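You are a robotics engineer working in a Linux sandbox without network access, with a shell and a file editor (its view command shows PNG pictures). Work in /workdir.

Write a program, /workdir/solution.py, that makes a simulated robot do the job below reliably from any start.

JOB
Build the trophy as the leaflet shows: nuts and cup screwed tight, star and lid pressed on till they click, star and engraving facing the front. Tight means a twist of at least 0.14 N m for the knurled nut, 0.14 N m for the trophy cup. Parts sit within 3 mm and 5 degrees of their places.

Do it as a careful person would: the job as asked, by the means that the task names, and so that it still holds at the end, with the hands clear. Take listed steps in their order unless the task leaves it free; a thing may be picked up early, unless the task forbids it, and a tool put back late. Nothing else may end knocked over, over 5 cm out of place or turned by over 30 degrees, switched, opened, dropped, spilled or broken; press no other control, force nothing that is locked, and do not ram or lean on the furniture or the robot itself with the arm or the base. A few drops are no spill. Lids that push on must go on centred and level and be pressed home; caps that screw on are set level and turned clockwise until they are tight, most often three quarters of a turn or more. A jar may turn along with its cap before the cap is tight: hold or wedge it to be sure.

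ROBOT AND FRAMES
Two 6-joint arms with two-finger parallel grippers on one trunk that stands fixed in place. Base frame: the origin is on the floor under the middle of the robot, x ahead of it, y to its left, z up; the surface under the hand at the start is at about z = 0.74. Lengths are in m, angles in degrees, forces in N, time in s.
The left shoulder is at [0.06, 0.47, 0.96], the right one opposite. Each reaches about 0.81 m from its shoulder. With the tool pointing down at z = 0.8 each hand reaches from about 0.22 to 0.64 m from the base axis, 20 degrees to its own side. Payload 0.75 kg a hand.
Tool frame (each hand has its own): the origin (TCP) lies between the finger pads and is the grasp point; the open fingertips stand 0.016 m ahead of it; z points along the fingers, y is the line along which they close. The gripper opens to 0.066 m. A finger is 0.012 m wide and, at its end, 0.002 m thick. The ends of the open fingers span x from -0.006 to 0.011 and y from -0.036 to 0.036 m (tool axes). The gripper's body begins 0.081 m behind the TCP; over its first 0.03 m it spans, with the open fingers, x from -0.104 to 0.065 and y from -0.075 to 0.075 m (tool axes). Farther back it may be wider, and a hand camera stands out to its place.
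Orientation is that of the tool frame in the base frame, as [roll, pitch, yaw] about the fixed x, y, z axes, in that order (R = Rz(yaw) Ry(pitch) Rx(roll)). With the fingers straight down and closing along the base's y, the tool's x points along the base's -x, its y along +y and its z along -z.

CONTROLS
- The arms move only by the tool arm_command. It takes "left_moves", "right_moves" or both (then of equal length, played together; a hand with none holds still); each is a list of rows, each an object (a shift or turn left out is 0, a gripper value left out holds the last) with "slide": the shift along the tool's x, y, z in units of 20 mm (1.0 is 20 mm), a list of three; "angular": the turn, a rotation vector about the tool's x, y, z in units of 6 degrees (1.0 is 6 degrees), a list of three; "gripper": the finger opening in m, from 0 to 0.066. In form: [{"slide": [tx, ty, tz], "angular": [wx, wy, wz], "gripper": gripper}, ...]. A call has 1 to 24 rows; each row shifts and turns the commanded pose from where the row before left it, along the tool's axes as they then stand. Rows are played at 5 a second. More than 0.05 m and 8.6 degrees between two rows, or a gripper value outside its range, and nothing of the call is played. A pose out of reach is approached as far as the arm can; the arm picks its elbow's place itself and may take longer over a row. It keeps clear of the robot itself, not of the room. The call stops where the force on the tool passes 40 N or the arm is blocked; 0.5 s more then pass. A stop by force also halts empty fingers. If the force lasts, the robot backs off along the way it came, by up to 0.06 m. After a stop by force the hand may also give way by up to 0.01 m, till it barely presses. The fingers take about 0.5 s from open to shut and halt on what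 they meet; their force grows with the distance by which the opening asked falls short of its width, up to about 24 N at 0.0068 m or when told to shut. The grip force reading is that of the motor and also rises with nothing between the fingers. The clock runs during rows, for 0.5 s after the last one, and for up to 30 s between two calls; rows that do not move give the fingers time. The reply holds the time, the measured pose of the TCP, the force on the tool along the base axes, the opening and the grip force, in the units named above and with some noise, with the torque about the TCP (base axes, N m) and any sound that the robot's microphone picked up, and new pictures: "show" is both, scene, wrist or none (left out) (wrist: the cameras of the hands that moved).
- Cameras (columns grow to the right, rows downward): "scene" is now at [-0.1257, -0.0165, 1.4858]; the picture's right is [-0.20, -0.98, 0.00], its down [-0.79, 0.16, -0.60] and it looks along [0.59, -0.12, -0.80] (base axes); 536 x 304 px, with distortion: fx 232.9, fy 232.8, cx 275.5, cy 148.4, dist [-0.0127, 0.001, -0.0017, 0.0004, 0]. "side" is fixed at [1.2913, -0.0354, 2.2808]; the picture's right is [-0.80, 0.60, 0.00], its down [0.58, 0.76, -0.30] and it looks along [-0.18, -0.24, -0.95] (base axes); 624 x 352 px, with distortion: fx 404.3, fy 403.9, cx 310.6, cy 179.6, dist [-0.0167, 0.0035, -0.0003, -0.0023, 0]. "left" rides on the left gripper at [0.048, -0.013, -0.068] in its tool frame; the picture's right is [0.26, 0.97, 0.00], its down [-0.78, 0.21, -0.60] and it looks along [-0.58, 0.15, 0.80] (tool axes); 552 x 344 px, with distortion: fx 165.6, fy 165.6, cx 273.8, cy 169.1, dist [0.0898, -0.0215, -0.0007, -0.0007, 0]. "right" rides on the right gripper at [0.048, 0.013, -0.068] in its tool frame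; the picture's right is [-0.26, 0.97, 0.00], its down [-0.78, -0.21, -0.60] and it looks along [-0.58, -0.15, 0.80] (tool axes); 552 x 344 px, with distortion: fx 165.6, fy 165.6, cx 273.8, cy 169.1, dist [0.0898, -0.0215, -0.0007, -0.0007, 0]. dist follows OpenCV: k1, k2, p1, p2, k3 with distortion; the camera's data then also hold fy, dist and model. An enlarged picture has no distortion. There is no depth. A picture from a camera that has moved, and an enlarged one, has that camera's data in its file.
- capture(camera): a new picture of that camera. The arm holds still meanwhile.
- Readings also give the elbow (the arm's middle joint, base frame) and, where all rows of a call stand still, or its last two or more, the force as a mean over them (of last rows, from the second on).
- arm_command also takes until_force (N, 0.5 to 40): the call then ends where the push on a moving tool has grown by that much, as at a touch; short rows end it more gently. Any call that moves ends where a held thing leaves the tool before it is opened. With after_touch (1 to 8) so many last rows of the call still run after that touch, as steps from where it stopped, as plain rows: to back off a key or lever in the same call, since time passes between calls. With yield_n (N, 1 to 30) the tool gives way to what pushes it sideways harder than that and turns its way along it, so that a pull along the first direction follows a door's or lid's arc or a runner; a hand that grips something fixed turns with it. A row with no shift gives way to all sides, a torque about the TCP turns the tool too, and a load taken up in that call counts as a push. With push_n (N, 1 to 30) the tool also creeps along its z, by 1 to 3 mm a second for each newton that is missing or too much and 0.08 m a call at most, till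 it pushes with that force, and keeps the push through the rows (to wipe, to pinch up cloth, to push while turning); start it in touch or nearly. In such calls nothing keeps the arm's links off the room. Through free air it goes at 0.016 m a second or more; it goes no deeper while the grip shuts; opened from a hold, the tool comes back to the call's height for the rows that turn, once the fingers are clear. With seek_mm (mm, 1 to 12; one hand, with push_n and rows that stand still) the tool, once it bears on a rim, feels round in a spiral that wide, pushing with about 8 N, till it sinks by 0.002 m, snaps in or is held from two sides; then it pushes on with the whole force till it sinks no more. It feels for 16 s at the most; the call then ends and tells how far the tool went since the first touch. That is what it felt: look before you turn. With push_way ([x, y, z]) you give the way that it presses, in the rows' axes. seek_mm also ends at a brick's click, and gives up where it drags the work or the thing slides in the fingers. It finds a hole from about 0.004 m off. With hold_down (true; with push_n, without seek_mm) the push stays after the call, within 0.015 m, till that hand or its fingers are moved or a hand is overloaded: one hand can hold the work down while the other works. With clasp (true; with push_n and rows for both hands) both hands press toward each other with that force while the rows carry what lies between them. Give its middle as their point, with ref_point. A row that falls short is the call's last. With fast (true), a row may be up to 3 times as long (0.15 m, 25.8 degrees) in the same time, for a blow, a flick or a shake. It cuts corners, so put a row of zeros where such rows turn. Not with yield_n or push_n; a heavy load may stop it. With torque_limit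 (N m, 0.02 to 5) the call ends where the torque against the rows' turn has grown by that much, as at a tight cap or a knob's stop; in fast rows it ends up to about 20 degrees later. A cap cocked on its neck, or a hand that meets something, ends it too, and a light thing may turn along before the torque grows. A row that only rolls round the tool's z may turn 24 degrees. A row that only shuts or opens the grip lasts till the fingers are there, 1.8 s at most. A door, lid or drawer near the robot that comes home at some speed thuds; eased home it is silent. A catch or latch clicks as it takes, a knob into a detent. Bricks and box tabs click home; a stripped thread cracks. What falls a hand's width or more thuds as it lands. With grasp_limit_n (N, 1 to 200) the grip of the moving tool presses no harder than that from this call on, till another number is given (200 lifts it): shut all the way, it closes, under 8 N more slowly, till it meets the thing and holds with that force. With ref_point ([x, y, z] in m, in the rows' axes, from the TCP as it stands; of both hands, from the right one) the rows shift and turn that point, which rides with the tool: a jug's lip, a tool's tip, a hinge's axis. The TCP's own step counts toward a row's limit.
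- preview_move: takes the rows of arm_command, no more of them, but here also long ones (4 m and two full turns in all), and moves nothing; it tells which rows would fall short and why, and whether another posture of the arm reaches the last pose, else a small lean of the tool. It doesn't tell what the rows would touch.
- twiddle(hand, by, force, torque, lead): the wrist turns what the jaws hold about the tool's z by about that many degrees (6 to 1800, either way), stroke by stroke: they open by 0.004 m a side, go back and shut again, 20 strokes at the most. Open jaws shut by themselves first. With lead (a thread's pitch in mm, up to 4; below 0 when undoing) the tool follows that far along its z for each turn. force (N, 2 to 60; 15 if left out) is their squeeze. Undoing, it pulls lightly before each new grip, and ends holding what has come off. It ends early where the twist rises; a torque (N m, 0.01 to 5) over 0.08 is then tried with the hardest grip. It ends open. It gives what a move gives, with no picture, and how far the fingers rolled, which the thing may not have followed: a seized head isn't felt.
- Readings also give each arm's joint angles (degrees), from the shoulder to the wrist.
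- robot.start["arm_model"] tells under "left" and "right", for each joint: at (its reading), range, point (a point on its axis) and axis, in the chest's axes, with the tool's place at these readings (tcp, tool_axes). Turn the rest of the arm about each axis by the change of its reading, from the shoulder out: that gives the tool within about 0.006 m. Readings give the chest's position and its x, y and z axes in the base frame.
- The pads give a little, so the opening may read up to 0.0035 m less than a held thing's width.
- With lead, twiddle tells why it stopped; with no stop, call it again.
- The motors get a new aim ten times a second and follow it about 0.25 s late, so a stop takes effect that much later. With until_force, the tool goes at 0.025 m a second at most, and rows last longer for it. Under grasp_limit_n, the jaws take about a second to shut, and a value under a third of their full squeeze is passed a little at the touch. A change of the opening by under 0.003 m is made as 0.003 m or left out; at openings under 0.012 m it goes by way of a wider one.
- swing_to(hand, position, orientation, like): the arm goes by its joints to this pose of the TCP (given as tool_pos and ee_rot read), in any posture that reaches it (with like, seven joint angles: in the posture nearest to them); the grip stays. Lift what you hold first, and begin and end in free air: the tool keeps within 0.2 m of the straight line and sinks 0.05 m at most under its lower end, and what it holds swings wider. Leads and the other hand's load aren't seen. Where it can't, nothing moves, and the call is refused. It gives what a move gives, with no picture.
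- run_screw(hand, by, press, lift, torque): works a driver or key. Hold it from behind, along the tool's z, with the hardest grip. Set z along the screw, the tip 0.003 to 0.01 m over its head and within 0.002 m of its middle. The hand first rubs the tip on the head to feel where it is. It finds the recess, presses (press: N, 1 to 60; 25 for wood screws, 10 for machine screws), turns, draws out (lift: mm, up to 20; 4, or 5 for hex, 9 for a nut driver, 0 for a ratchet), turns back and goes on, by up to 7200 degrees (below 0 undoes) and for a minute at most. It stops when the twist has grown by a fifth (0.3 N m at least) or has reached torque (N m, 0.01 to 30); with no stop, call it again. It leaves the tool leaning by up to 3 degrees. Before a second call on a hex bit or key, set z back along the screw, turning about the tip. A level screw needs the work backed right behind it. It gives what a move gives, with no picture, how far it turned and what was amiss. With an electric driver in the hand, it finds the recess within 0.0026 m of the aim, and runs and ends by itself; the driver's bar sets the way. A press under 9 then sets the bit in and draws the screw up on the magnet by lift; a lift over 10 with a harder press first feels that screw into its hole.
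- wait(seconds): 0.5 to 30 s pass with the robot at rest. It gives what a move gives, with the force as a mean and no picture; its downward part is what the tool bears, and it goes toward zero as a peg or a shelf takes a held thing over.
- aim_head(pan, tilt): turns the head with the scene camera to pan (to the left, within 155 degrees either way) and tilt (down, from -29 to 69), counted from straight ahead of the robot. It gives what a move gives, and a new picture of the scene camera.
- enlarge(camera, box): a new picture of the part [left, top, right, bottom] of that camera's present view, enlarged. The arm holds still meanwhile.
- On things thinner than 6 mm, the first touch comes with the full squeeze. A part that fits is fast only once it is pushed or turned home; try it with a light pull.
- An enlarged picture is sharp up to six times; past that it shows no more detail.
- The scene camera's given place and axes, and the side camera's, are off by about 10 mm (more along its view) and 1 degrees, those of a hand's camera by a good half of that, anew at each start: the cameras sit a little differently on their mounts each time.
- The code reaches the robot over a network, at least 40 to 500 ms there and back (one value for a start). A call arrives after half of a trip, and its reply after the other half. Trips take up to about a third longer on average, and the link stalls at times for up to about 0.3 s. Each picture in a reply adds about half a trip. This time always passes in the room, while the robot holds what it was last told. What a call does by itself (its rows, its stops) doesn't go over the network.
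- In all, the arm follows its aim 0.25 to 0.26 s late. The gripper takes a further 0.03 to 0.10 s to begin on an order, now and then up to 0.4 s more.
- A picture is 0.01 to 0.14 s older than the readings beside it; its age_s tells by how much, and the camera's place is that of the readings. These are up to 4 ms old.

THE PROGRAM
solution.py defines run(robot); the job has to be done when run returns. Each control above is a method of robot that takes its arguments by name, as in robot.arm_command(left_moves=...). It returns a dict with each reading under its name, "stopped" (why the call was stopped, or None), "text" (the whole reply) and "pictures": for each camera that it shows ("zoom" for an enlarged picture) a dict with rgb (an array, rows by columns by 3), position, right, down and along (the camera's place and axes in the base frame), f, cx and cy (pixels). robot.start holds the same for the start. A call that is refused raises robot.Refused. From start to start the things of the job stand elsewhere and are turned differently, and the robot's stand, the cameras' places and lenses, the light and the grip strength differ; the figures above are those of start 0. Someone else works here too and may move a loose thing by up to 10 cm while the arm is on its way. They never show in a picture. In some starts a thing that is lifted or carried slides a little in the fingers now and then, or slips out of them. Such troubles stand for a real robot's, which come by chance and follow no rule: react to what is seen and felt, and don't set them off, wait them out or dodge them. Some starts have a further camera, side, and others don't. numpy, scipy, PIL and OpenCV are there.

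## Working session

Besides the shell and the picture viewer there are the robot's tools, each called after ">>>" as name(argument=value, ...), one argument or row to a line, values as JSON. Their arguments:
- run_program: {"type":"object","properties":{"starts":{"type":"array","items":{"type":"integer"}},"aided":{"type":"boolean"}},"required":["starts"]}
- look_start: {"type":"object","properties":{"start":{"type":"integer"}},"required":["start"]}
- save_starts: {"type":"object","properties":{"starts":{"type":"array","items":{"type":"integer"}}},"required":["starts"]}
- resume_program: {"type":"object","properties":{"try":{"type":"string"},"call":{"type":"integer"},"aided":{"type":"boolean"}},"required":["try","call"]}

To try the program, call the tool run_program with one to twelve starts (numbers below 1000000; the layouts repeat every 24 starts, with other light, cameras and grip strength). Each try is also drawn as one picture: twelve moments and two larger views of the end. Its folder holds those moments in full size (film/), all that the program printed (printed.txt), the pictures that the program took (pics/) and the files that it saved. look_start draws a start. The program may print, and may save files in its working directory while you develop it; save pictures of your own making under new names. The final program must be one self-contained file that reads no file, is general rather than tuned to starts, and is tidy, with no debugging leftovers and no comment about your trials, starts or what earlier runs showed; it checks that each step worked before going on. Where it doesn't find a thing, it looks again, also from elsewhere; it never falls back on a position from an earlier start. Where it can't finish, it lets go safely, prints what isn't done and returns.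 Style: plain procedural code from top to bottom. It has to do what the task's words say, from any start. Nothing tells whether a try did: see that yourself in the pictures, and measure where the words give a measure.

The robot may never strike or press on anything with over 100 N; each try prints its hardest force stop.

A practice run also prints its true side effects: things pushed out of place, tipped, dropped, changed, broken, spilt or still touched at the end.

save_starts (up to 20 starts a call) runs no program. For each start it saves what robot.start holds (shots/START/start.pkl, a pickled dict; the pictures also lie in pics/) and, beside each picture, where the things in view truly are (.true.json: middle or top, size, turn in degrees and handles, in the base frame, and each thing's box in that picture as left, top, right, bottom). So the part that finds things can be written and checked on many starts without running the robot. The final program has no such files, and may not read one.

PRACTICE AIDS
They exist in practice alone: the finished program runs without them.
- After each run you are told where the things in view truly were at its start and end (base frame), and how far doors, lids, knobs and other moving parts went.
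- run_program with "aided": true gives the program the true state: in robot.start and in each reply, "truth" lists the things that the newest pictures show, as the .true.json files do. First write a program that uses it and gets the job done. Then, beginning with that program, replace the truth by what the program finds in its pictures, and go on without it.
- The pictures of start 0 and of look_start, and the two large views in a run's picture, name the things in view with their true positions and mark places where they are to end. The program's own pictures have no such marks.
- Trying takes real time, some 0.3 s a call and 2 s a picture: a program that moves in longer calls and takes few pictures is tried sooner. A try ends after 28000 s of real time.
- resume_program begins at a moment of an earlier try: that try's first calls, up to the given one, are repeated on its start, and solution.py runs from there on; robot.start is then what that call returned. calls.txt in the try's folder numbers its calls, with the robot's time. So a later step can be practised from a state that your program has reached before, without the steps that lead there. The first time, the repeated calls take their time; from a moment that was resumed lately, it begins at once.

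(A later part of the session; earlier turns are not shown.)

```bash
cd /workdir && cat src/i_look.py && cat dev/wrap.py && cat dev/t_plan2.py && cat dev/lg.sh mk.sh
```

```text
# ---------------------------------------------------------------- looking

def bodies_of(job, without=None):
    """All that stands on the table, as (solid, pose) pairs."""
    parts = [part for part in job['parts'] if part is not without and part['state'] in ('loose', 'placed')]
    return job['fixtures'] + [(SOLIDS[part['name']], part['T']) for part in parts]


def trophy_frame(job):
    """The trophy's straight-edged parts, which serve as landmarks."""
    return [(SOLIDS[part['name']], part['T']) for part in job['parts']
            if part['state'] == 'placed' and part['name'] in ('base', 'deck')]


def corners_of(part, margin=0.0):
    corners = apply(part['T'], SOLIDS[part['name']]['corners'])
    return np.vstack([corners + margin * way for way in np.vstack([np.eye(3)[:2], -np.eye(3)[:2]])])


def enlarged(job, camera, lens, points, widest):
    """An enlarged picture of the camera that shows the points, as far as they lie in the widest share of its view."""
    pixels = project(lens, points).clip(0, lens['size'])
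    share = np.clip(1.1 * (np.ptp(pixels, axis=0) / lens['size']).max(), 0.2, widest)
    half = share * lens['size'] / 2
    middle = ((pixels.min(0) + pixels.max(0)) / 2).clip(half, lens['size'] - half)
    box = [int(value) for value in np.r_[middle - half, middle + half]]
    return listen(job, job['robot'].enlarge(camera=camera, box=box))['pictures']['zoom']


def snapshot(job, arm, points, widest=0.9):
    """A view from the hand, placed by the arm's readings."""
    view = make_view(enlarged(job, arm['hand'], dict(arm['lens'], T=tool_now(arm) @ arm['mount']), points, widest))
    arm['q'] = solve_joints(arm, view['T'] @ inverse(arm['given_mount']))[0]
    return dict(view, T=tool_now(arm) @ arm['mount'], screens=fingers_at(tool_now(arm), arm['width']))


def held_body(arm):
    return [(SOLIDS[arm['held']['name']], tool_now(arm) @ arm['held']['in hand'])] if arm['held'] else []


def look(job, arm, framings, steady=None):
    """Takes a view for each framing and finds where the hand truly is; gives the views, placed accordingly."""
    views = [snapshot(job, arm, points) for points in framings]
    tool, slopes, bodies = tool_now(arm), error_slopes(arm), bodies_of(job)
    steady = trophy_frame(job) if steady is None else steady
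    screened = [dict(view, screens=view['screens'] + held_body(arm)) for view in views]
    for drift in (1, 6):
        doubt = arm['doubt'] + drift ** 2 * np.diag(np.repeat([0, 0, 0, 0.12 * DEG, 0, 0.4 * MM], 3) ** 2)
        expected = slopes @ doubt @ slopes.T
        tries = int(np.clip(np.trace(expected[:3, :3]) / MM ** 2 * 20, 100, 3500))
        fit = register(screened, bodies, steady, expected, tool[:3, 3], tries)
        if fit['share'] > 0.42 and fit['count'] > 12 and fit['surprise'] < 40:
            arm['doubt'] = doubt
            learn_errors(arm, fit['correction'] @ tool, fit['covariance'])
            return [dict(corrected(view, fit['correction']), sure=True) for view in views]
    return [dict(view, sure=False) for view in views]


def hand_view(job, arm, points):
    return look(job, arm, [points])[0]


def slide_trophy(job, T):
    """Notes that the base, with all that is on it, has slid over the mat to pose T."""
    slide, pivot = difference(T, job['base']['T']) * [1, 1, 0, 0, 0, 1], job['base']['T'][:3, 3]
    for part in job['parts']:
        if part['state'] == 'placed':
            part['T'] = nudged(part['T'], slide, pivot)


def head_view(job, points):
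    """An enlarged view from the head, with the arms in it."""
    view = corrected(make_view(enlarged(job, 'scene', job['head'], points, 0.6)), job['head']['correction'])
    for arm in job['arms']:
        view['screens'] += fingers_at(tool_now(arm), arm['width']) + held_body(arm)
        view['screens'] += [(HAND_BODY[arm['hand']], tool_now(arm)), (FOREARM, forearms(arm, arm['q'][None])[0])]
    return view


def base_from_head(job):
    """The base's pose as the head sees it, near its last place or farther off; None if it isn't seen."""
    base = job['base']
    for reach, tries, share in ((2 * MM, 400, 0.6), (12 * MM, 2500, 0.66), (45 * MM, 8000, 0.7)):
        view = head_view(job, corners_of(base, 0.02 + 2.5 * reach))
        fit = fit_solid([view], SOLIDS['base'], base['T'], on_the_level(reach, reach / 0.2), bodies_of(job, base), tries)
        if fit['count'] < 90 or fit['share'] > share:
            return fit['T'] if fit['count'] >= 90 else None
    return None


def follow_trophy(job, least):
    """Checks with the head that the trophy hasn't slid by more than so much, and else notes where it is now."""
    T, corners = base_from_head(job), SOLIDS['base']['corners']
    if T is not None and np.abs(apply(T, corners) - apply(job['base']['T'], corners)).max() > least:
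        slide_trophy(job, T)


def measure_mount(job, arm):
    """Finds where the hand camera truly sits from its views of the fingertips at two openings."""
    views = []
    for opening in (OPEN, 0.028):
        set_grip(job, arm, opening)
        tips = np.array(list(product((-0.03, 0.03), (-opening / 2 - 0.025, opening / 2 + 0.025), (-0.005, 0.025))))
        view = snapshot(job, arm, apply(tool_now(arm), tips), 0.6)
        views.append(dict(view, T=arm['mount'], opening=arm['width']))

    def rows_of(view, T):
        rows = finger_rows(view['opening'], apply(inverse(T), view['T'][:3, 3]))
        return rows[inside(view, project(view, apply(T, rows[:, :3])))]

    fit = search_pose(views, rows_of, np.eye(4), spread([6 * MM, 4 * MM, 7 * MM], 0.45 * DEG), arm['mount'][:3, 3], 4000, 8)
    if fit['share'] > 0.7:
        arm['mount'] = inverse(fit['T']) @ arm['mount']
    return fit['share'] > 0.7


def nearest_rest(name, T):
    """The pose nearest to T in which the part lies flat on the table, the mat, its support or the base."""
    solid = SOLIDS[name]
    ups = [(spin(1, tilt * DEG) @ spin(2, (roll + half) * DEG))[2] for half in (0, 180)
           for tilt, roll in USUAL_RESTS.get(name, [(0, 0)]) + RARE_RESTS.get(name, []) + [(180, 0)]]
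    if name in ROUND:
        ups = [np.r_[np.hypot(*up[:2]) * unit(T[2, :2]), up[2]] for up in ups]
    up = max(ups, key=lambda up: up @ T[2, :3])
    T = nudged(T, np.r_[0, 0, 0, rotvec(least_turn(T[:3, :3] @ up, UP))], apply(T, solid['middle']))
    lowest = apply(T, solid['corners'])[:, 2].min() + (0.03 * np.ptp(solid['corners'][:, 1]) / 2 if abs(up[2]) < 0.9 else 0)
    levels = np.array([TABLE_Z, 0, BASE_TOP] + [DECK_REST] * (name == 'deck'))
    return shifted(T, (levels[np.abs(levels - lowest).argmin()] - lowest) * UP)


def locate(job, views, part, reach=3 * MM):
    """Measures a part near the place where it is thought to rest; tells whether it is there."""
    solid, T, others = SOLIDS[part['name']], part['T'], bodies_of(job, part)
    sway = (0.8 if abs(T[2, 2]) > 0.997 else 4) * DEG
    swivel = (10 if part['name'] == 'star' else 4) * DEG
    fit = fit_solid(views, solid, T, spread([reach, reach, 0.4 * reach], [sway, sway, swivel]), others, 900)
    if fit['share'] < 0.5 or fit['count'] < 40:
        return False
    part['T'], flat = fit['T'], nearest_rest(part['name'], fit['T'])
    if np.all(np.abs(difference(flat, fit['T'])[2:]) < [3 * MM, 6 * DEG, 6 * DEG, np.pi]):
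        tight = spread([2 * MM, 2 * MM, 0.3 * MM], [0.2 * DEG, 0.2 * DEG, 3 * DEG])
        second = fit_solid(views, solid, flat, tight, others, guess=fit['T'])
        part['T'] = second['T'] if second['share'] > 0.85 * fit['share'] else fit['T']
    return True


def slip_spread(arm, reach):
    """How the held part may have slid: the fingers keep it centred and square to their closing line, but the star's
    round foot may roll between them."""
    part, tool = arm['held'], tool_now(arm)
    T, lever = tool @ part['in hand'], np.eye(6)
    lever[:3, 3:] = np.cross(np.eye(3), apply(T, SOLIDS[part['name']]['middle']) - apply(tool, PAD)).T
    axes, roll = lever @ np.kron(np.eye(2), tool[:3, :3]), np.r_[0, 0, 0, T[:3, 2]] * 5 * DEG * (part['name'] == 'star')
    slips = spread(np.array([1, 0.4, 1]) * reach, np.array([0.6, 1.6, 0.6]) * reach / MM * DEG)
    return axes @ slips @ axes.T + np.outer(roll, roll)


def measure_held(job, arm, views):
    """Measures how the part sits between the fingers; tells whether it is seen there."""
    part, tool, others = arm['held'], tool_now(arm), bodies_of(job)
    solid, T = SOLIDS[part['name']], tool @ part['in hand']
    fits = [fit_solid(views, solid, T, slip_spread(arm, reach * MM), others, tries) for reach, tries in ((1, 400), (4.5, 2000))]
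    fit = fits[int(fits[1]['share'] > 1.12 * fits[0]['share'] and fits[1]['count'] > 0.7 * fits[0]['count'])]
    if fit['share'] < 0.5 or fit['count'] < 30:
        return False
    slid = np.linalg.norm(apply(fit['T'], solid['corners']) - apply(T, solid['corners']), axis=1).max()
    second = fit_solid(views, solid, T, slip_spread(arm, max(0.7 * MM, 0.4 * slid)), others, guess=fit['T'])
    part['in hand'] = inverse(tool) @ (second['T'] if second['share'] > 0.85 * fit['share'] else fit['T'])
    return True


def seated(goal, part):
    """The part's pose, lowered to its seat."""
    return shifted(part['T'], (goal_pose(goal) - part['T'])[2, 3] * UP)


def height_on_place(job, view, goal, part):
    """Measures the part on its place, in the hand's view or else with the head; gives its height over the seat."""
    solid, others = SOLIDS[part['name']], bodies_of(job, part)
    guesses = [part['T']] + [seated(goal, part)] * int((part['T'] - goal_pose(goal))[2, 3] > 3 * MM)
    doubt = spread([1.5 * MM, 1.5 * MM, 2.5 * MM], np.array([0.7, 0.7, 5 if part['name'] == 'star' else 0.7]) * DEG)
    for from_hand in (True, False):
        views = [view if from_hand else head_view(job, corners_of(part, 0.02))]
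        fit = max((fit_solid(views, solid, T, doubt, others, 500) for T in guesses), key=lambda fit: fit['share'])
        if fit['share'] > 0.55 and fit['count'] > 40:
            part['T'] = upright(fit['T'])
            return (part['T'] - goal_pose(goal))[2, 3]
    return None


def take_in(job, view, parts):
    """Looks for these parts in the view and notes where they are, unless that is where they were known to be."""
    known = [body for body in bodies_of(job) if all(body[1] is not part['T'] for part in parts)] + job['blanks']
    for found in find_parts(view, [part['name'] for part in parts], known):
        middle = SOLIDS[found['name']]['middle']
        gaps = [np.inf if part['name'] != found['name'] else 0.05 if part['state'] == 'lost'
                else np.linalg.norm(apply(part['T'], middle) - apply(found['T'], middle)) for part in parts]
        part = parts[int(np.argmin(gaps))]
        part['T'], part['state'] = found['T'] if min(gaps) > 7 * MM else part['T'], 'loose'
        parts = [other for other in parts if other is not part]


def survey_picture(job, lens):
    tiles = [enlarged(job, 'scene', lens, np.array([[x, y - 0.25, 0], [x, y + 0.25, 0]]), lens['f'] / 1000)
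             for x in (-0.285, -0.055) for y in (-0.33, 0, 0.33)]
    return make_view(stitched(tiles))


def survey_view(job):
    """The work area as the head sees it, in one enlarged view placed by the mat's grid; None without a mat."""
    if 'head' in job:
        return corrected(survey_picture(job, job['head']), job['head']['correction'])
    for tilt in (48, 40, 56):
        whole = make_view(job['robot'].aim_head(pan=0, tilt=tilt)['pictures']['scene'])
        mat = find_mat(whole)
        if mat is not None:
            whole = corrected(whole, inverse(mat))
            view = corrected(survey_picture(job, whole), inverse(mat))
            fit = register([view], [], [], spread([6 * MM, 6 * MM, 12 * MM], DEG), np.array([-0.15, 0, 0]), 3000)
            if fit['share'] > 0.4:
                seen = corrected(view, fit['correction'])
                job['head'] = {'T': fit['correction'] @ whole['T'], 'correction': fit['correction'] @ inverse(mat),
                               'f': whole['f'], 'centre': whole['centre'], 'size': whole['size']}
                for arm in job['arms']:
                    arm['stand'] = shifted(inverse(mat), (seen['T'] - view['T'])[:3, 3] * [1, 1, 0])
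                return seen
    return None


# ---- dev wrapper (not part of the final program)
import pickle, time, os, sys, traceback
np.set_printoptions(precision=2, suppress=True, linewidth=200)
DEV={'n':0,'t0':time.time(),'clock':0,'k':0,'job':None,'log':[],'truth':None,'draw':True}
def d6(A,B):
    d=difference(A,B); return np.r_[d[:3]*1000,d[3:]/DEG].round(1)
LOG=open('log.txt','a')
def say(*a): print('%4d %5.0f %5.0f'%(DEV['n'],DEV['clock'],time.time()-DEV['t0']),*a,flush=True,file=LOG)
class Spy:
    def __init__(s,robot): s.robot=robot; s.start=robot.start; s.Refused=robot.Refused
    def __getattr__(s,name):
        f=getattr(s.robot,name)
        def call(**kw):
            r=f(**kw); DEV['n']+=1; DEV['clock']=r.get('clock',DEV['clock'])
            if r.get('truth'): DEV['truth']=r['truth']
            DEV['log'].append((DEV['n'],name,kw,{k:v for k,v in r.items() if k not in('pictures','truth')}))
            extra=[l for l in r['text'].split('\n') if l.strip() and not l.startswith(('left_','right_','clock','chest','head pan','left joints allow','right joints allow','stops so far'))]
            if extra and name not in('enlarge','capture','aim_head'): say('TEXT',' | '.join(extra)[:400])
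            if r.get('stopped'): say('STOPPED',r['stopped'])
            for k in r:
                if 'sound' in k or 'heard' in k: say('SOUND',k,r[k])
            return r
        return call
def strip(job): return {k:v for k,v in job.items() if k!='robot'}
class _P(pickle.Pickler):
    def persistent_id(s,o):
        for k,v in SOLIDS.items():
            if o is v: return k
class _U(pickle.Unpickler):
    def persistent_load(s,k): return SOLIDS[k]
def dump(obj,name):
    with open(name,'wb') as f: _P(f).dump(obj)
def load(name): return _U(open(name,'rb')).load()
def save(job,tag,extra=None):
    dump((strip(job),extra,DEV['n']),'state_%04d_%s.pkl'%(DEV['n'],tag.replace(' ','_')))
def resume(robot,path):
    job,extra,DEV['n']=load(path); job['robot']=Spy(robot); return job,extra
def overlay(views,items,tag):
    ims=[]
    for v in views:
        im=v['rgb'].copy()
        for rows_of,col in items:
            rows,T=rows_of(v)
            for u in (project(v,apply(T,rows[:,:3])) if len(rows) else []): cv2.circle(im,tuple(int(x) for x in u.clip(-999,9999)*16),9,col,-1,cv2.LINE_AA,4)
        cv2.putText(im,'%d %s'%(DEV['n'],tag),(4,14),0,.45,(255,255,255),3,cv2.LINE_AA); cv2.putText(im,'%d %s'%(DEV['n'],tag),(4,14),0,.45,(0,0,0),1,cv2.LINE_AA); ims.append(im)
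    for im in ims:
        DEV['k']+=1; cv2.imwrite('o_%04d_%03d.jpg'%(DEV['n'],DEV['k']),im[:,:,::-1],[1,88])
def light(views): return [{k:(cv2.imencode('.png',x)[1] if k=='rgb' else x) for k,x in v.items() if k not in('colour','red','lines','screens')} for v in views]
_register=register
def register(views,bodies,steady,cov,pivot,tries):
    t=time.time(); f=_register(views,bodies,steady,cov,pivot,tries)
    say('   reg sh%.2f n%d su%.0f'%(f['share'],f['count'],f['surprise']),'corr',d6(f['correction']@pose(pivot),pose(pivot)),'sd',(np.sqrt(np.diag(f['covariance']))[:3]*1000).round(2),'tries',tries,'t%.1f'%(time.time()-t))
    DEV['reg']=(bodies,steady)
    if not DEV.get('infit') or f['share']<.45: overlay([corrected(v,f['correction']) for v in views],[(lambda v:(landmarks(v,bodies,steady),np.eye(4)),(0,255,255))],'reg %.2f'%f['share'])
    return f
_fit_solid=fit_solid
def fit_solid(views,solid,T,cov,others=(),tries=0,guess=None):
    t=time.time(); f=_fit_solid(views,solid,T,cov,others,tries,guess)
    if sys._getframe(1).f_code.co_name!='best_guess':
        name=[k for k,v in SOLIDS.items() if v is solid][0]; who=sys._getframe(1).f_code.co_name; M=pose(solid['middle'])
        say('   fit',who,name,'sh%.2f n%d su%.0f'%(f['share'],f['count'],f['surprise']),'moved',d6(f['T']@M,T@M),'at',(f['T'][:3,3]*1000).round(1),'tilt %.1f'%(tilt_of(f['T'])/DEG),'t%.1f'%(time.time()-t))
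        items=[(lambda v:(visible_edges(v,solid,f['T'],others),f['T']),(0,255,0))]
        if 'reg' in DEV: items.insert(0,(lambda v:(landmarks(v,DEV['reg'][0]+[(solid,f['T'])]*(who=='measure_held'),DEV['reg'][1]),np.eye(4)),(0,255,255)))
        if not tries or f['share']<.5: overlay(views,items,'%s %s %.2f'%(who,name,f['share']))
    return f
_look=look
def look(job,arm,framings,steady=None):
    DEV['infit']=steady is None; views=_look(job,arm,framings,steady); DEV['infit']=False
    dump((strip(job),arm['hand'],light(views),DEV['truth']),'look_%04d.pkl'%DEV['n']); return views
def traced(name,show=lambda a,r:''):
    f=globals()[name]
    def g(*a,**k):
        n=DEV['n']; t=time.time(); r=f(*a,**k); say(' ',name,'calls',DEV['n']-n,'t%.0f'%(time.time()-t),show(a,r)); return r
    globals()[name]=g
def describe(arm,tool):
    z=tool[:3,2]; q=joints_for(arm,tool)/DEG
    return 'az%d ln%d%s'%(np.degrees(np.arctan2(z[1],z[0])),np.degrees(np.arccos(-z[2])),' UP' if tool[2,0]>0.05 else '')+' q'+str(q.round().astype(int).tolist()).replace(' ','')
traced('settle',lambda a,r:'%s left %s'%(r,d6(tool_now(a[1])@pose(a[3]),a[2]@pose(a[3]))))
traced('glide',lambda a,r:'left %s'%d6(tool_now(a[1]),a[2]))
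traced('travel',lambda a,r:'%s %s left %s drift %s'%(a[1]['hand'],r,d6(tool_now(a[1]),tool_at(a[1],a[2])),(a[1]['drift']*1000).round(1)))
traced('bear_down',lambda a,r:'F%d at %s w %s'%(a[3],(-miss_at(a[1],a[2],a[1]['held']['spot'])*np.r_[1e3,1e3,1e3,1/DEG,1/DEG,1/DEG]).round(1),a[1]['wrench']))
traced('enter',lambda a,r:'%s at %s'%(r,(-miss_at(a[1],a[2],a[1]['held']['spot'])*np.r_[1e3,1e3,1e3,1/DEG,1/DEG,1/DEG]).round(1)))
traced('steer',lambda a,r:'at %s w %s'%((-miss_at(a[1],a[2],a[3])*np.r_[1e3,1e3,1e3,1/DEG,1/DEG,1/DEG]).round(1),a[1]['wrench']))
_twist=twist
def twist(job,arm,axis,angle,*a,**o):
    t0=tool_now(arm); r=_twist(job,arm,axis,angle,*a,**o); P=pose(apply(inverse(t0),np.r_[axis[:2],t0[2,3]]))
    say('  twist',r,'%.0f'%(angle/DEG),'moved',d6(tool_now(arm)@P,t0@P),'width %.1f'%(arm['width']*1000),'w',arm['wrench']); return r
traced('lower',lambda a,r:'at %s'%((-miss_at(a[1],a[2],a[1]['held']['spot'])*np.r_[1e3,1e3,1e3,1/DEG,1/DEG,1/DEG]).round(1)))
traced('set_grip',lambda a,r:'%.1f -> %.1f'%(a[2]*1000,r*1000))
traced('measure_mount',lambda a,r:'%s %s'%(r,d6(a[1]['mount'],a[1]['given_mount'])))
traced('survey',lambda a,r:' '.join(p['name'] for p in a[0]['parts'] if p['state']=='lost'))
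traced('plan_move',lambda a,m:'NONE' if m is None else '== %s %s %.1f h%d %s -> %s %s'%(m['part']['name'],m['arm']['hand'],m['cost'],apply(m['grip'],PAD)[2]*1000,describe(m['arm'],m['part']['T']@m['grip']),describe(m['arm'],m['rest']@m['turn']@m['grip']),'' if m['goal'] else 'RELAY %s t%d rough%d'%((m['rest'][:2,3]*1000).round(),tilt_of(m['rest'])/DEG,m['rough'])))
def yaw_of(T): return np.degrees(np.arctan2(T[1,0],T[0,0]))
def true_of(name):
    return [(t['centre'],t['yaw'],t['tilt']) for t in (DEV['truth'] or []) if name.split()[-1] in t['name'] and name.split()[0] in t['name']]
traced('base_from_head',lambda a,r:'NONE' if r is None else 'base %s yaw %.1f (known %s %.1f) TRUE %s'%((r[:2,3]*1000).round(1),yaw_of(r),(a[0]['base']['T'][:2,3]*1000).round(1),yaw_of(a[0]['base']['T']),true_of('base')))
traced('quick_stroke',lambda a,r:'%s %s'%(r,d6(tool_now(a[1]['arm']),a[2]@a[1]['grip'])))
traced('firm_stroke',lambda a,r:'%s %s'%(r,d6(tool_now(a[1]['arm']),a[2]@a[1]['grip'])))
traced('height_on_place',lambda a,r:'%s %s at %s TRUE %s'%(a[3]['name'],r if r is None else round(r*1000,2),d6(a[3]['T'],goal_pose(a[2])),true_of(a[3]['name'])))
traced('plan_stroke',lambda a,s:'NONE' if s is None else '== stroke %s %s %.0f cost %.1f'%(s['arm']['hand'],describe(s['arm'],a[1]['T']@s['grip']),s['angle']/DEG,s['cost']))
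for _n in ('approach','take_hold','pick','press','set_down','screw','carry_out','build','prepare','has_room'): traced(_n,lambda a,r:'-> %s'%r)
for _n in ('search','put_back','finish','set_aside','drag_base','get_unstuck','haul'): traced(_n)
traced('plan_aside',lambda a,m:'NONE' if m is None else '== ASIDE %s %s %.1f %s -> %s %s'%(m['part']['name'],m['arm']['hand'],m['cost'],describe(m['arm'],m['part']['T']@m['grip']),describe(m['arm'],m['rest']@m['turn']@m['grip']),(m['rest'][:2,3]*1000).round()))
traced('plan_clearing',lambda a,r:'%s %s'%(a[1]['name'],r and ([p['name'] for p in r[0]],r[1]*1000)))
traced('judge',lambda a,r:'%s felt %s done %s'%(a[1]['name'],a[2],a[1]['done']))
traced('thread_on',lambda a,r:'-> %s'%(r is not None))
def guarded(body):
    def run(robot):
        try: body(robot)
        except Exception: traceback.print_exc(file=sys.stdout); traceback.print_exc(file=LOG)
        finally: pickle.dump(DEV['log'],open('calls.pkl','wb')); say('end')
    return run
from t_plan import *
def fake_do(job,m,out,verbose):
    arm,part=m['arm'],m['part']; name=part['name']; a=part['T']@m['grip']; T=m['rest']@m['turn']; b=T@m['grip']; msg=''
    for other in job['arms']:
        if other is not arm: other['q']=solve_joints(other,pose([0.28,0.52*SIDE[other['hand']],1.05],np.diag([-1,1,-1])))[0]
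    c=route(job,arm,joints_for(arm,backed(a)),wider(m['width'])); msg+=' r%s'%(c and len(c))
    arm['q']=joints_for(arm,shifted(a,LIFT*UP)); arm['held']=part; part['state']='held'; part['in hand']=inverse(m['grip'])
    c=route(job,arm,joints_for(arm,shifted(b,UP*(m['goal']['entry']+.012 if m['goal'] else LIFT))),m['width']); msg+=' r%s'%(c and len(c))
    arm['q']=joints_for(arm,backed(b)); arm['held']=None
    if verbose: print(' ',name,arm['hand'][0],'%.1f'%m['cost'],'h%d'%(apply(m['grip'],PAD)[2]*1000),'rough'*int(m['rough']),describe(arm,a),'->',describe(arm,b),'' if m['goal'] else 'RELAY %s t%d'%((T[:2,3]*1000).round(),tilt_of(T)/DEG),msg)
    out.append('%s%s%.1f%s'%(name[:4],arm['hand'][0].upper() if m['goal'] else '~',m['cost'],' NOROUTE' if 'None' in msg else ''))
    part['T']=m['rest']; part['state']='placed' if m['goal'] else 'loose'
    if m['goal']: m['goal']['done']=True
def plan_all(job,verbose=True):
    out=[]
    for part in parts_that_are(job,'loose'):
        c=plan_clearing(job,part)
        if c is None: continue
        gone,shift=c; out.append('[%s %s %s'%(part['name'],[g['name'] for g in gone],shift*1000))
        for h in gone+[part]:
            if h is part and np.any(shift):
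                m=plan_drag(job,shifted(job['home'],np.r_[shift,0])); out.append('drag %.1f %s'%(m['cost'],describe(m['arm'],job['home']@m['grip'])) if m else 'NODRAG'); job['base']['T']=shifted(job['home'],np.r_[shift,0])
            elif h is part and hardship(foreseen(job,part['name']),part)<HARD: break
            m=plan_aside(job,h)
            if m: fake_do(job,m,out,verbose)
            else: out.append('NOASIDE')
        job['base']['T']=job['home']; out.append(']')
    if 'ONLY' in os.environ: return out
    for name,*_ in STEPS:
        for n in range(8):
            goals=[g for g in job['goals'] if g['name']==name and not g['done']]
            if not goals: break
            if not parts_that_are(job,'loose',name): out.append('LOST '+name); break
            m=plan_move(job,parts_that_are(job,'loose',name),goals)
            if m is None: out.append('NO '+name); break
            fake_do(job,m,out,verbose)
        for g in job['goals']:
            if g['name']==name and not g['done']:
                p=[p for p in job['parts'] if p['name']==name and p['state']!='placed'][0]; p['T']=goal_pose(g); p['state']='placed'; g['done']=True
    return out
def brief(out): return ' '.join(o for o in out if not(len(o)>4 and o[-4] in 'LR' and o[-2]=='.' and float(o[-3:])<4.6 and not o.startswith('star')))
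if __name__=='__main__':
    for s in [int(a) for a in sys.argv[1:]]:
        t=time.time(); print(s,brief(plan_all(fake_job(s),len(sys.argv)<4)),'%.0fs'%(time.time()-t),flush=True)
#!/bin/bash
# lg.sh run from to [pattern to drop]
awk -v a=$2 -v b=$3 '$1>=a && $1<=b' /workdir/runs/$1/log.txt | grep -v "TEXT stops so far" | grep -vE "${4:-XXXX}" | sed -E 's/ +/ /g; s/calls 0 t0 //; s/-0\. /0 /g; s/([0-9])\. /\1 /g; s/\[ /[/g' | cut -c1-${W:-170}
#!/bin/bash
cd /workdir; cat src/*.py dev/wrap.py "$@" > solution.py; python3 -m py_compile solution.py && wc -l solution.py
```

```bash
cd /workdir && for r in 031_start1 031_start19 032_start1 032_start11; do echo $r; grep -h "==" runs/$r/log.txt | sed -E 's/ +/ /g' | cut -c1-170 | awk '!s[$7 $8 $9]++' | head -24; done; cat src/f_arm.py | head -60
```

```text
031_start1
 42 65 114 plan_aside calls 0 t18 == ASIDE short column right 7.3 az44 ln40 q[28,59,57,22,27,-31] -> az70 ln40 q[-21,38,101,51,55,-124] [-145. -385.]
 53 105 166 ==== STEP star
 53 105 185 plan_move calls 0 t19 == star right 11.7 h9 az43 ln42 q[50,61,55,-13,22,-13] -> az-55 ln40 q[10,35,109,-68,39,96] RELAY [-119. -400.] t100 rough0
 77 175 279 plan_move calls 0 t1 == star right 4.7 h9 az-51 ln47 q[12,36,113,-84,41,113] -> az18 ln56 UP q[46,41,103,-125,27,-34] 
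 106 216 360 plan_move calls 0 t10 == foot right 3.3 h7 az121 ln32 q[40,40,97,44,46,-111] -> az90 ln32 q[23,44,80,38,50,-89] 
 129 264 432 plan_move calls 0 t4 == foot right 3.6 h7 az5 ln32 q[63,49,75,-41,44,86] -> az75 ln32 q[36,49,69,30,40,-57] 
 164 321 531 ==== STEP tall column
 164 321 556 plan_move calls 0 t25 == tall column right 2.0 h35 az-120 ln0 q[40,25,112,-1,42,-39] -> az-152 ln0 q[34,48,58,-1,74,-54] 
 450 664 1177 plan_move calls 0 t7 == tall column left 2.9 h35 az31 ln43 q[-59,32,115,62,53,-136] -> az-39 ln44 q[-52,55,54,18,28,-22] 
 481 721 1289 plan_move calls 0 t1 == plate left 4.7 h23 az-93 ln59 q[-9,54,79,-69,65,128] -> az-89 ln59 q[-43,60,58,-75,40,102] 
 536 787 1481 plan_move calls 0 t6 == deck left 3.2 h37 az-60 ln55 q[-17,52,75,-80,35,109] -> az-60 ln56 q[-49,56,45,-22,25,30] 
 565 831 1597 plan_move calls 0 t7 == nut right 2.2 h9 az-33 ln0 q[15,30,107,-1,43,97] -> az-152 ln0 q[33,43,55,-1,81,-104] 
1058 1370 2595 plan_stroke calls 0 t2 == stroke right az120 ln4 q[32,44,52,3,83,-86] 140 cost 3.3
1058 1370 2597 plan_move calls 0 t2 == nut left 3.8 h9 az10 ln44 q[-59,45,92,66,46,-115] -> az-19 ln44 q[-56,57,40,34,50,-48] 
1084 1412 2702 plan_move calls 0 t4 == riser right 3.1 h7 az103 ln27 q[-12,30,115,31,53,-137] -> az69 ln28 q[32,35,74,21,50,-47] 
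031_start19
 41 64 130 plan_aside calls 0 t51 == ASIDE tall column right 6.5 az-152 ln0 q[49,44,73,0,62,-41] -> az0 ln0 q[38,34,93,0,53,70] [-235. -175.]
 130 284 472 plan_aside calls 0 t17 == ASIDE star left 10.2 az-55 ln45 UP q[-37,66,47,-30,26,-136] -> az-77 ln43 UP q[3,31,125,-72,46,-39] [-235. 355.]
 150 327 546 plan_aside calls 0 t12 == ASIDE star left 8.3 az-55 ln37 UP q[-29,61,53,-27,35,-131] -> az-90 ln36 UP q[0,31,118,-52,48,-47] [-235. 355.]
 237 545 900 ==== STEP star
 237 545 918 plan_move calls 0 t17 == star left 9.6 h8 az-89 ln35 UP q[0,31,118,-52,48,-47] -> az-120 ln36 UP q[-2,37,104,-34,64,-40] RELAY [-250. 359.] t100 rough0
 255 602 989 plan_move calls 0 t1 == star left 5.9 h9 az-100 ln47 q[4,36,113,-52,62,169] -> az-21 ln56 UP q[-55,53,76,92,28,68] 
 297 662 1160 plan_move calls 0 t8 == foot right 3.4 h7 az-67 ln36 q[23,37,104,-50,51,129] -> az76 ln36 q[34,47,75,41,37,-70] 
 310 689 1209 plan_move calls 0 t7 == foot left 3.5 h7 az-96 ln6 q[-43,35,98,-5,44,124] -> az-68 ln32 q[-38,50,68,-25,38,47] 
 333 741 1317 plan_move calls 0 t4 == foot right 3.5 h7 az-41 ln35 q[24,39,100,-56,39,112] -> az71 ln36 q[35,46,77,40,33,-65] 
 362 795 1445 ==== STEP tall column
 362 795 1468 plan_move calls 0 t23 == tall column right 2.2 h35 az-30 ln23 q[48,32,100,-33,47,103] -> az36 ln24 q[43,43,70,-4,42,10] 
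 396 870 1638 plan_move calls 0 t7 == tall column left 2.3 h35 az50 ln23 q[-46,30,104,32,53,-117] -> az-33 ln24 q[-45,48,60,8,49,-16] 
 424 922 1747 plan_move calls 0 t1 == plate left 3.4 h22 az-92 ln16 q[-16,44,78,-18,57,87] -> az-93 ln16 q[-47,61,37,-11,72,49] 
 448 956 1827 plan_move calls 0 t6 == deck left 2.5 h37 az-46 ln35 q[-13,46,76,-36,34,61] -> az-50 ln36 q[-46,44,58,-3,43,6] 
 469 992 1897 plan_move calls 0 t6 == nut right 2.9 h9 az-49 ln12 q[33,34,100,-17,45,97] -> az66 ln12 q[40,51,41,5,76,-25] 
 496 1039 2032 plan_stroke calls 0 t2 == stroke right az97 ln24 q[35,49,47,22,73,-65] 110 cost 4.1
 496 1039 2034 plan_move calls 0 t2 == nut left 3.1 h9 az-100 ln27 q[-20,37,100,-38,47,108] -> az-22 ln28 q[-47,43,60,15,53,-31] 
 544 1105 2197 plan_move calls 0 t3 == riser right 3.4 h7 az43 ln28 q[0,46,82,34,35,-68] -> az67 ln28 q[42,48,51,14,55,-29] 
 567 1148 2276 plan_move calls 0 t4 == short column right 2.3 h18 az83 ln39 q[10,38,102,60,45,-118] -> az67 ln40 q[40,40,66,27,40,-41] 
 588 1184 2354 plan_move calls 0 t6 == collar right 2.4 h7 az127 ln27 q[16,26,128,39,43,-143] -> az37 ln28 q[47,44,49,-6,59,13] 
 612 1225 2437 plan_move calls 0 t15 == cup right 9.3 h54 az9 ln32 q[26,57,56,-16,36,39] -> az-90 ln29 q[23,29,111,-33,57,138] RELAY [-235. -353.] t78 rough0
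 632 1272 2501 plan_move calls 0 t2 == cup right 2.5 h54 az93 ln38 UP q[-12,31,114,45,57,46] -> az67 ln40 q[40,37,56,21,52,-33] 
 654 1306 2596 plan_stroke calls 0 t1 == stroke right az77 ln44 q[37,38,55,33,55,-49] 70 cost 5.9
 654 1306 2597 plan_move calls 0 t2 == lid right 2.7 h28 az41 ln63 q[7,48,95,122,37,-144] -> az87 ln64 q[32,36,62,64,55,-81] 
032_start1
 42 65 122 plan_aside calls 0 t16 == ASIDE short column right 7.5 az44 ln40 q[28,58,58,23,26,-33] -> az-70 ln40 q[14,36,105,-57,50,128] [-145. -385.]
 61 125 191 ==== STEP star
 61 125 204 plan_move calls 0 t13 == star right 12.1 h9 az44 ln41 q[50,62,51,-9,27,-16] -> az94 ln40 q[9,41,95,50,52,-146] RELAY [-160. -149.] t100 rough0
 82 179 292 plan_move calls 0 t1 == star right 4.7 h9 az99 ln47 q[6,45,92,55,62,-151] -> az18 ln56 UP q[46,41,103,-126,27,-33] 
 131 237 456 plan_move calls 0 t9 == foot right 3.3 h7 az118 ln32 q[41,40,99,46,44,-110] -> az90 ln32 q[23,44,80,38,50,-88] 
 156 286 551 plan_move calls 0 t4 == foot right 3.6 h7 az6 ln32 q[63,49,76,-41,43,86] -> az75 ln32 q[36,49,69,30,40,-57] 
 182 333 667 ==== STEP tall column
 182 333 687 plan_move calls 0 t20 == tall column right 2.2 h35 az159 ln7 q[36,26,110,8,47,-129] -> az60 ln8 q[32,42,68,3,62,-28] 
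 208 393 786 plan_move calls 0 t6 == tall column left 2.9 h35 az39 ln44 q[-59,35,110,55,59,-137] -> az-39 ln44 q[-51,55,55,18,28,-22] 
 231 440 861 plan_move calls 0 t1 == plate left 4.9 h23 az-93 ln60 q[-9,55,78,-69,67,129] -> az-89 ln59 q[-43,61,58,-75,41,102] 
 259 479 952 plan_move calls 0 t5 == deck left 3.2 h37 az-60 ln55 q[-17,52,74,-79,35,108] -> az-60 ln56 q[-49,56,45,-22,26,29] 
 293 527 1029 plan_move calls 0 t7 == nut right 2.2 h9 az-40 ln0 q[15,30,107,-1,43,27] -> az169 ln0 q[33,45,52,-1,83,95] 
 318 570 1134 plan_stroke calls 0 t2 == stroke right az120 ln4 q[32,43,53,3,83,-86] 140 cost 3.3
 378 717 1523 plan_move calls 0 t2 == nut left 3.8 h9 az0 ln48 q[-58,43,99,82,40,-124] -> az-19 ln48 q[-57,55,46,40,44,-54] 
 404 758 1600 plan_stroke calls 0 t1 == stroke left az-12 ln48 q[-58,60,34,41,54,-57] 70 cost 6.6
 481 939 2025 plan_move calls 0 t4 == riser right 3.1 h7 az102 ln27 q[-12,29,115,31,53,-137] -> az66 ln28 q[32,35,75,20,49,-43] 
 516 995 2089 plan_move calls 0 t4 == short column right 2.3 h18 az79 ln11 q[-8,34,98,15,48,-96] -> az36 ln12 q[38,42,53,-2,73,4] 
 541 1036 2150 plan_move calls 0 t6 == collar right 2.3 h7 az21 ln24 q[-10,47,76,20,37,-43] -> az51 ln24 q[36,32,70,7,55,-17] 
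 567 1078 2213 plan_move calls 0 t1 == cup right 3.8 h54 az43 ln10 q[12,58,48,5,64,-58] -> az16 ln88 q[49,25,110,-137,51,153] 
1005 1532 3087 plan_move calls 0 t13 == cup right 8.0 h54 az80 ln30 q[5,57,54,32,64,-77] -> az116 ln107 q[17,66,44,103,104,-104] 
1197 1774 3522 plan_move calls 0 t14 == cup right 8.5 h54 az-66 ln24 UP q[24,64,38,-26,78,-34] -> az16 ln60 q[46,18,98,-75,26,91] 
032_start11
 56 107 184 plan_aside calls 0 t20 == ASIDE foot left 7.9 az-39 ln39 q[-37,63,51,-5,26,5] -> az50 ln40 q[-35,30,123,62,46,-139] [-235. 385.]
 106 236 413 ==== STEP star
 106 236 429 plan_move calls 0 t15 == star left 14.9 h6 az-47 ln37 UP q[-29,57,59,-25,29,-154] -> az77 ln35 UP q[-25,45,84,36,66,42] RELAY [-119. 400.] t100 rough1
 130 308 570 plan_move calls 0 t13 == star left 11.5 h8 az4 ln17 UP q[-12,32,105,7,27,159] -> az30 ln20 UP q[-16,33,103,24,32,112] RELAY [-119. 400.] t100 rough0
 145 346 636 plan_move calls 0 t1 == star left 4.8 h9 az45 ln54 q[-31,42,105,76,54,-117] -> az-14 ln48 UP q[-54,55,66,57,34,97] 
 176 396 762 plan_move calls 0 t8 == foot left 3.4 h7 az-123 ln31 q[-42,39,100,-49,46,117] -> az-26 ln32 q[-45,48,71,17,32,-33] 
 189 419 802 plan_move calls 0 t5 == foot left 3.5 h7 az-130 ln31 q[-2,37,101,-30,65,146] -> az-26 ln32 q[-46,48,71,18,32,-33] 
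 221 478 908 plan_move calls 0 t3 == foot right 3.5 h7 az22 ln31 q[70,44,89,-47,34,83] -> az63 ln32 q[36,47,73,26,34,-49] 
 245 526 987 ==== STEP tall column
 245 526 1007 plan_move calls 0 t20 == tall column right 2.4 h35 az117 ln27 q[18,28,114,37,51,-131] -> az33 ln27 q[42,43,71,-6,39,10] 
 267 580 1077 plan_move calls 0 t7 == tall column left 2.4 h35 az32 ln28 q[-52,34,97,35,52,-109] -> az-36 ln27 q[-43,45,67,3,40,-10] 
 292 631 1170 plan_move calls 0 t1 == plate left 3.4 h23 az-90 ln24 q[-13,43,82,-33,53,97] -> az-86 ln24 q[-45,59,43,-20,60,48] 
 314 663 1234 plan_move calls 0 t5 == deck left 2.5 h37 az-52 ln36 q[-10,46,75,-44,37,73] -> az-50 ln36 q[-45,44,57,-7,42,8] 
 336 701 1295 plan_move calls 0 t6 == nut right 3.0 h9 az-80 ln16 q[34,35,98,-18,56,123] -> az53 ln15 q[39,48,47,4,70,-18] 
 359 746 1368 plan_stroke calls 0 t2 == stroke right az93 ln32 q[32,47,51,30,69,-73] 110 cost 4.3
 411 882 1770 plan_move calls 0 t2 == nut left 3.2 h9 az-101 ln28 q[-18,36,100,-43,47,113] -> az-16 ln27 q[-47,43,59,15,54,-38] 
 493 1066 2094 plan_move calls 0 t4 == riser right 3.3 h7 az-59 ln32 q[26,32,112,-50,46,123] -> az44 ln32 q[45,44,59,-1,46,-2] 
 518 1112 2172 plan_move calls 0 t4 == short column right 2.5 h18 az-9 ln32 q[64,39,99,-50,44,107] -> az44 ln32 q[45,43,56,-1,50,-2] 
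 550 1161 2248 plan_move calls 0 t6 == collar right 2.4 h7 az-49 ln32 q[18,40,94,-48,43,101] -> az49 ln32 q[44,43,53,3,53,-10] 
 575 1204 2348 plan_move calls 0 t14 == cup right 9.5 h54 az38 ln33 q[20,55,60,19,35,-54] -> az-90 ln29 q[23,30,110,-33,59,133] RELAY [-235. -353.] t78 rough0
 592 1248 2412 plan_move calls 0 t2 == cup right 2.5 h54 az94 ln34 UP q[-11,30,113,42,56,48] -> az64 ln44 q[39,36,60,24,47,-39] 
 659 1331 2579 plan_stroke calls 0 t1 == stroke right az74 ln47 q[36,37,59,37,50,-57] 70 cost 5.9
 749 1562 3245 plan_move calls 0 t1 == lid right 2.7 h28 az-30 ln39 q[24,50,73,-50,45,85] -> az33 ln39 q[48,36,51,-12,55,15] 
# ---------------------------------------------------------------- the arm's geometry
# Joints are counted so that both arms are alike: swing, shoulder, elbow, forearm roll, wrist, tool roll.

def arm_geometry(start, hand):
    model = start['arm_model'][hand]
    points, used = np.array(model['point']), [0, 1, 3, 4, 5, 6]
    signs = np.array([-1, 1, 1, -1, 1, -1]) if hand == 'left' else np.ones(6)
    upper = points[3] - points[1]
    return {'hand': hand, 'shoulder': points[1] + np.array(start['chest position']), 'signs': signs,
            'upper': np.linalg.norm(upper), 'fore': np.linalg.norm(points[5] - points[3]),
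            'tool': np.linalg.norm(np.array(model['tcp']) - points[5]),
            'crook': np.arcsin(upper[:2] @ unit(points[5, :2] - points[1, :2]) / np.linalg.norm(upper))
            - model['at'][1] * DEG,
            'limits': np.sort(np.array(model['range'])[used] * signs[:, None] * DEG, axis=1)}


def forward(arm, q):
    """The tool's pose at these joint angles, and a point on each joint's axis with the axis."""
    swung = spin(2, q[0])
    elbow = arm['shoulder'] + swung @ spin(1, q[1] + arm['crook']) @ UP * arm['upper']
    forearm = swung @ spin(1, q[1] + q[2]) @ spin(2, q[3])
    wrist = elbow + forearm[:, 2] * arm['fore']
    R = forearm @ spin(1, q[4]) @ spin(2, q[5])
    points = np.array([arm['shoulder'], arm['shoulder'], elbow, wrist, wrist, wrist])
    axes = np.array([UP, swung[:, 1], swung[:, 1], forearm[:, 2], forearm[:, 1], R[:, 2]])
    return pose(wrist + R[:, 2] * arm['tool'], R), points, axes


def solve_joints(arm, tools, flipped=False):
    """Joint angles for tool poses, elbow up, and by how much each wrist lies inside the arm's full stretch."""
    R = tools[..., :3, :3]
    wrist = tools[..., :3, 3] - R[..., :, 2] * arm['tool'] - arm['shoulder']
    swing, out = np.arctan2(wrist[..., 1], wrist[..., 0]), np.hypot(wrist[..., 0], wrist[..., 1])
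    a, b, c = arm['upper'], arm['fore'], np.linalg.norm(wrist, axis=-1)
    bend = np.arccos(np.clip((c * c - a * a - b * b) / (2 * a * b), -1, 1))
    upper = np.arctan2(out, wrist[..., 2]) - np.arctan2(b * np.sin(bend), a + b * np.cos(bend))
    rest = np.swapaxes(spin(2, swing) @ spin(1, upper + bend), -1, -2) @ R
    way = -1 if flipped else 1
    joints = [swing, upper - arm['crook'], bend + arm['crook'], np.arctan2(way * rest[..., 1, 2], way * rest[..., 0, 2]),
              way * np.arccos(rest[..., 2, 2].clip(-1, 1)), np.arctan2(way * rest[..., 2, 1], -way * rest[..., 2, 0])]
    return np.stack(joints, -1), a + b - c


def read_tool(reading, hand):
    angles = np.array(reading[hand + '_ee_rot'], float)
    return pose(reading[hand + '_tool_pos'], Rotation.from_euler('xyz', angles, degrees=True).as_matrix())


def new_arm(start, hand):
    """An arm with its readings, its aim, its friction, and the errors of its readings as far as they are known."""
    arm, tool, camera = arm_geometry(start, hand), read_tool(start, hand), make_view(start['pictures'][hand])
    q = solve_joints(arm, tool)[0]
    arm.update(q=q, aim=q, width=start[hand + '_grip_width'], held=None, parked=False, stop='',
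               command=tool, trim=np.zeros((2, 6)), drift=np.zeros(3),
               lens={key: camera[key] for key in ('f', 'centre', 'size')},
               given_mount=inverse(tool) @ camera['T'], mount=inverse(tool) @ camera['T'],
               offsets=np.zeros(6), tip=np.eye(4), stand=pose([-0.68, 0, TABLE_Z - TABLE_HEIGHT]),
               doubt=np.diag(np.r_[np.array([0.6, 0.8, 1, 2, 2, 2.5, 0.3, 0.3, 1.0, 0.6, 0.6, 0.6]) * DEG,
                                   np.array([10, 10, 3, 1.5, 1.5, 1.5]) * MM] ** 2))
    return arm
```

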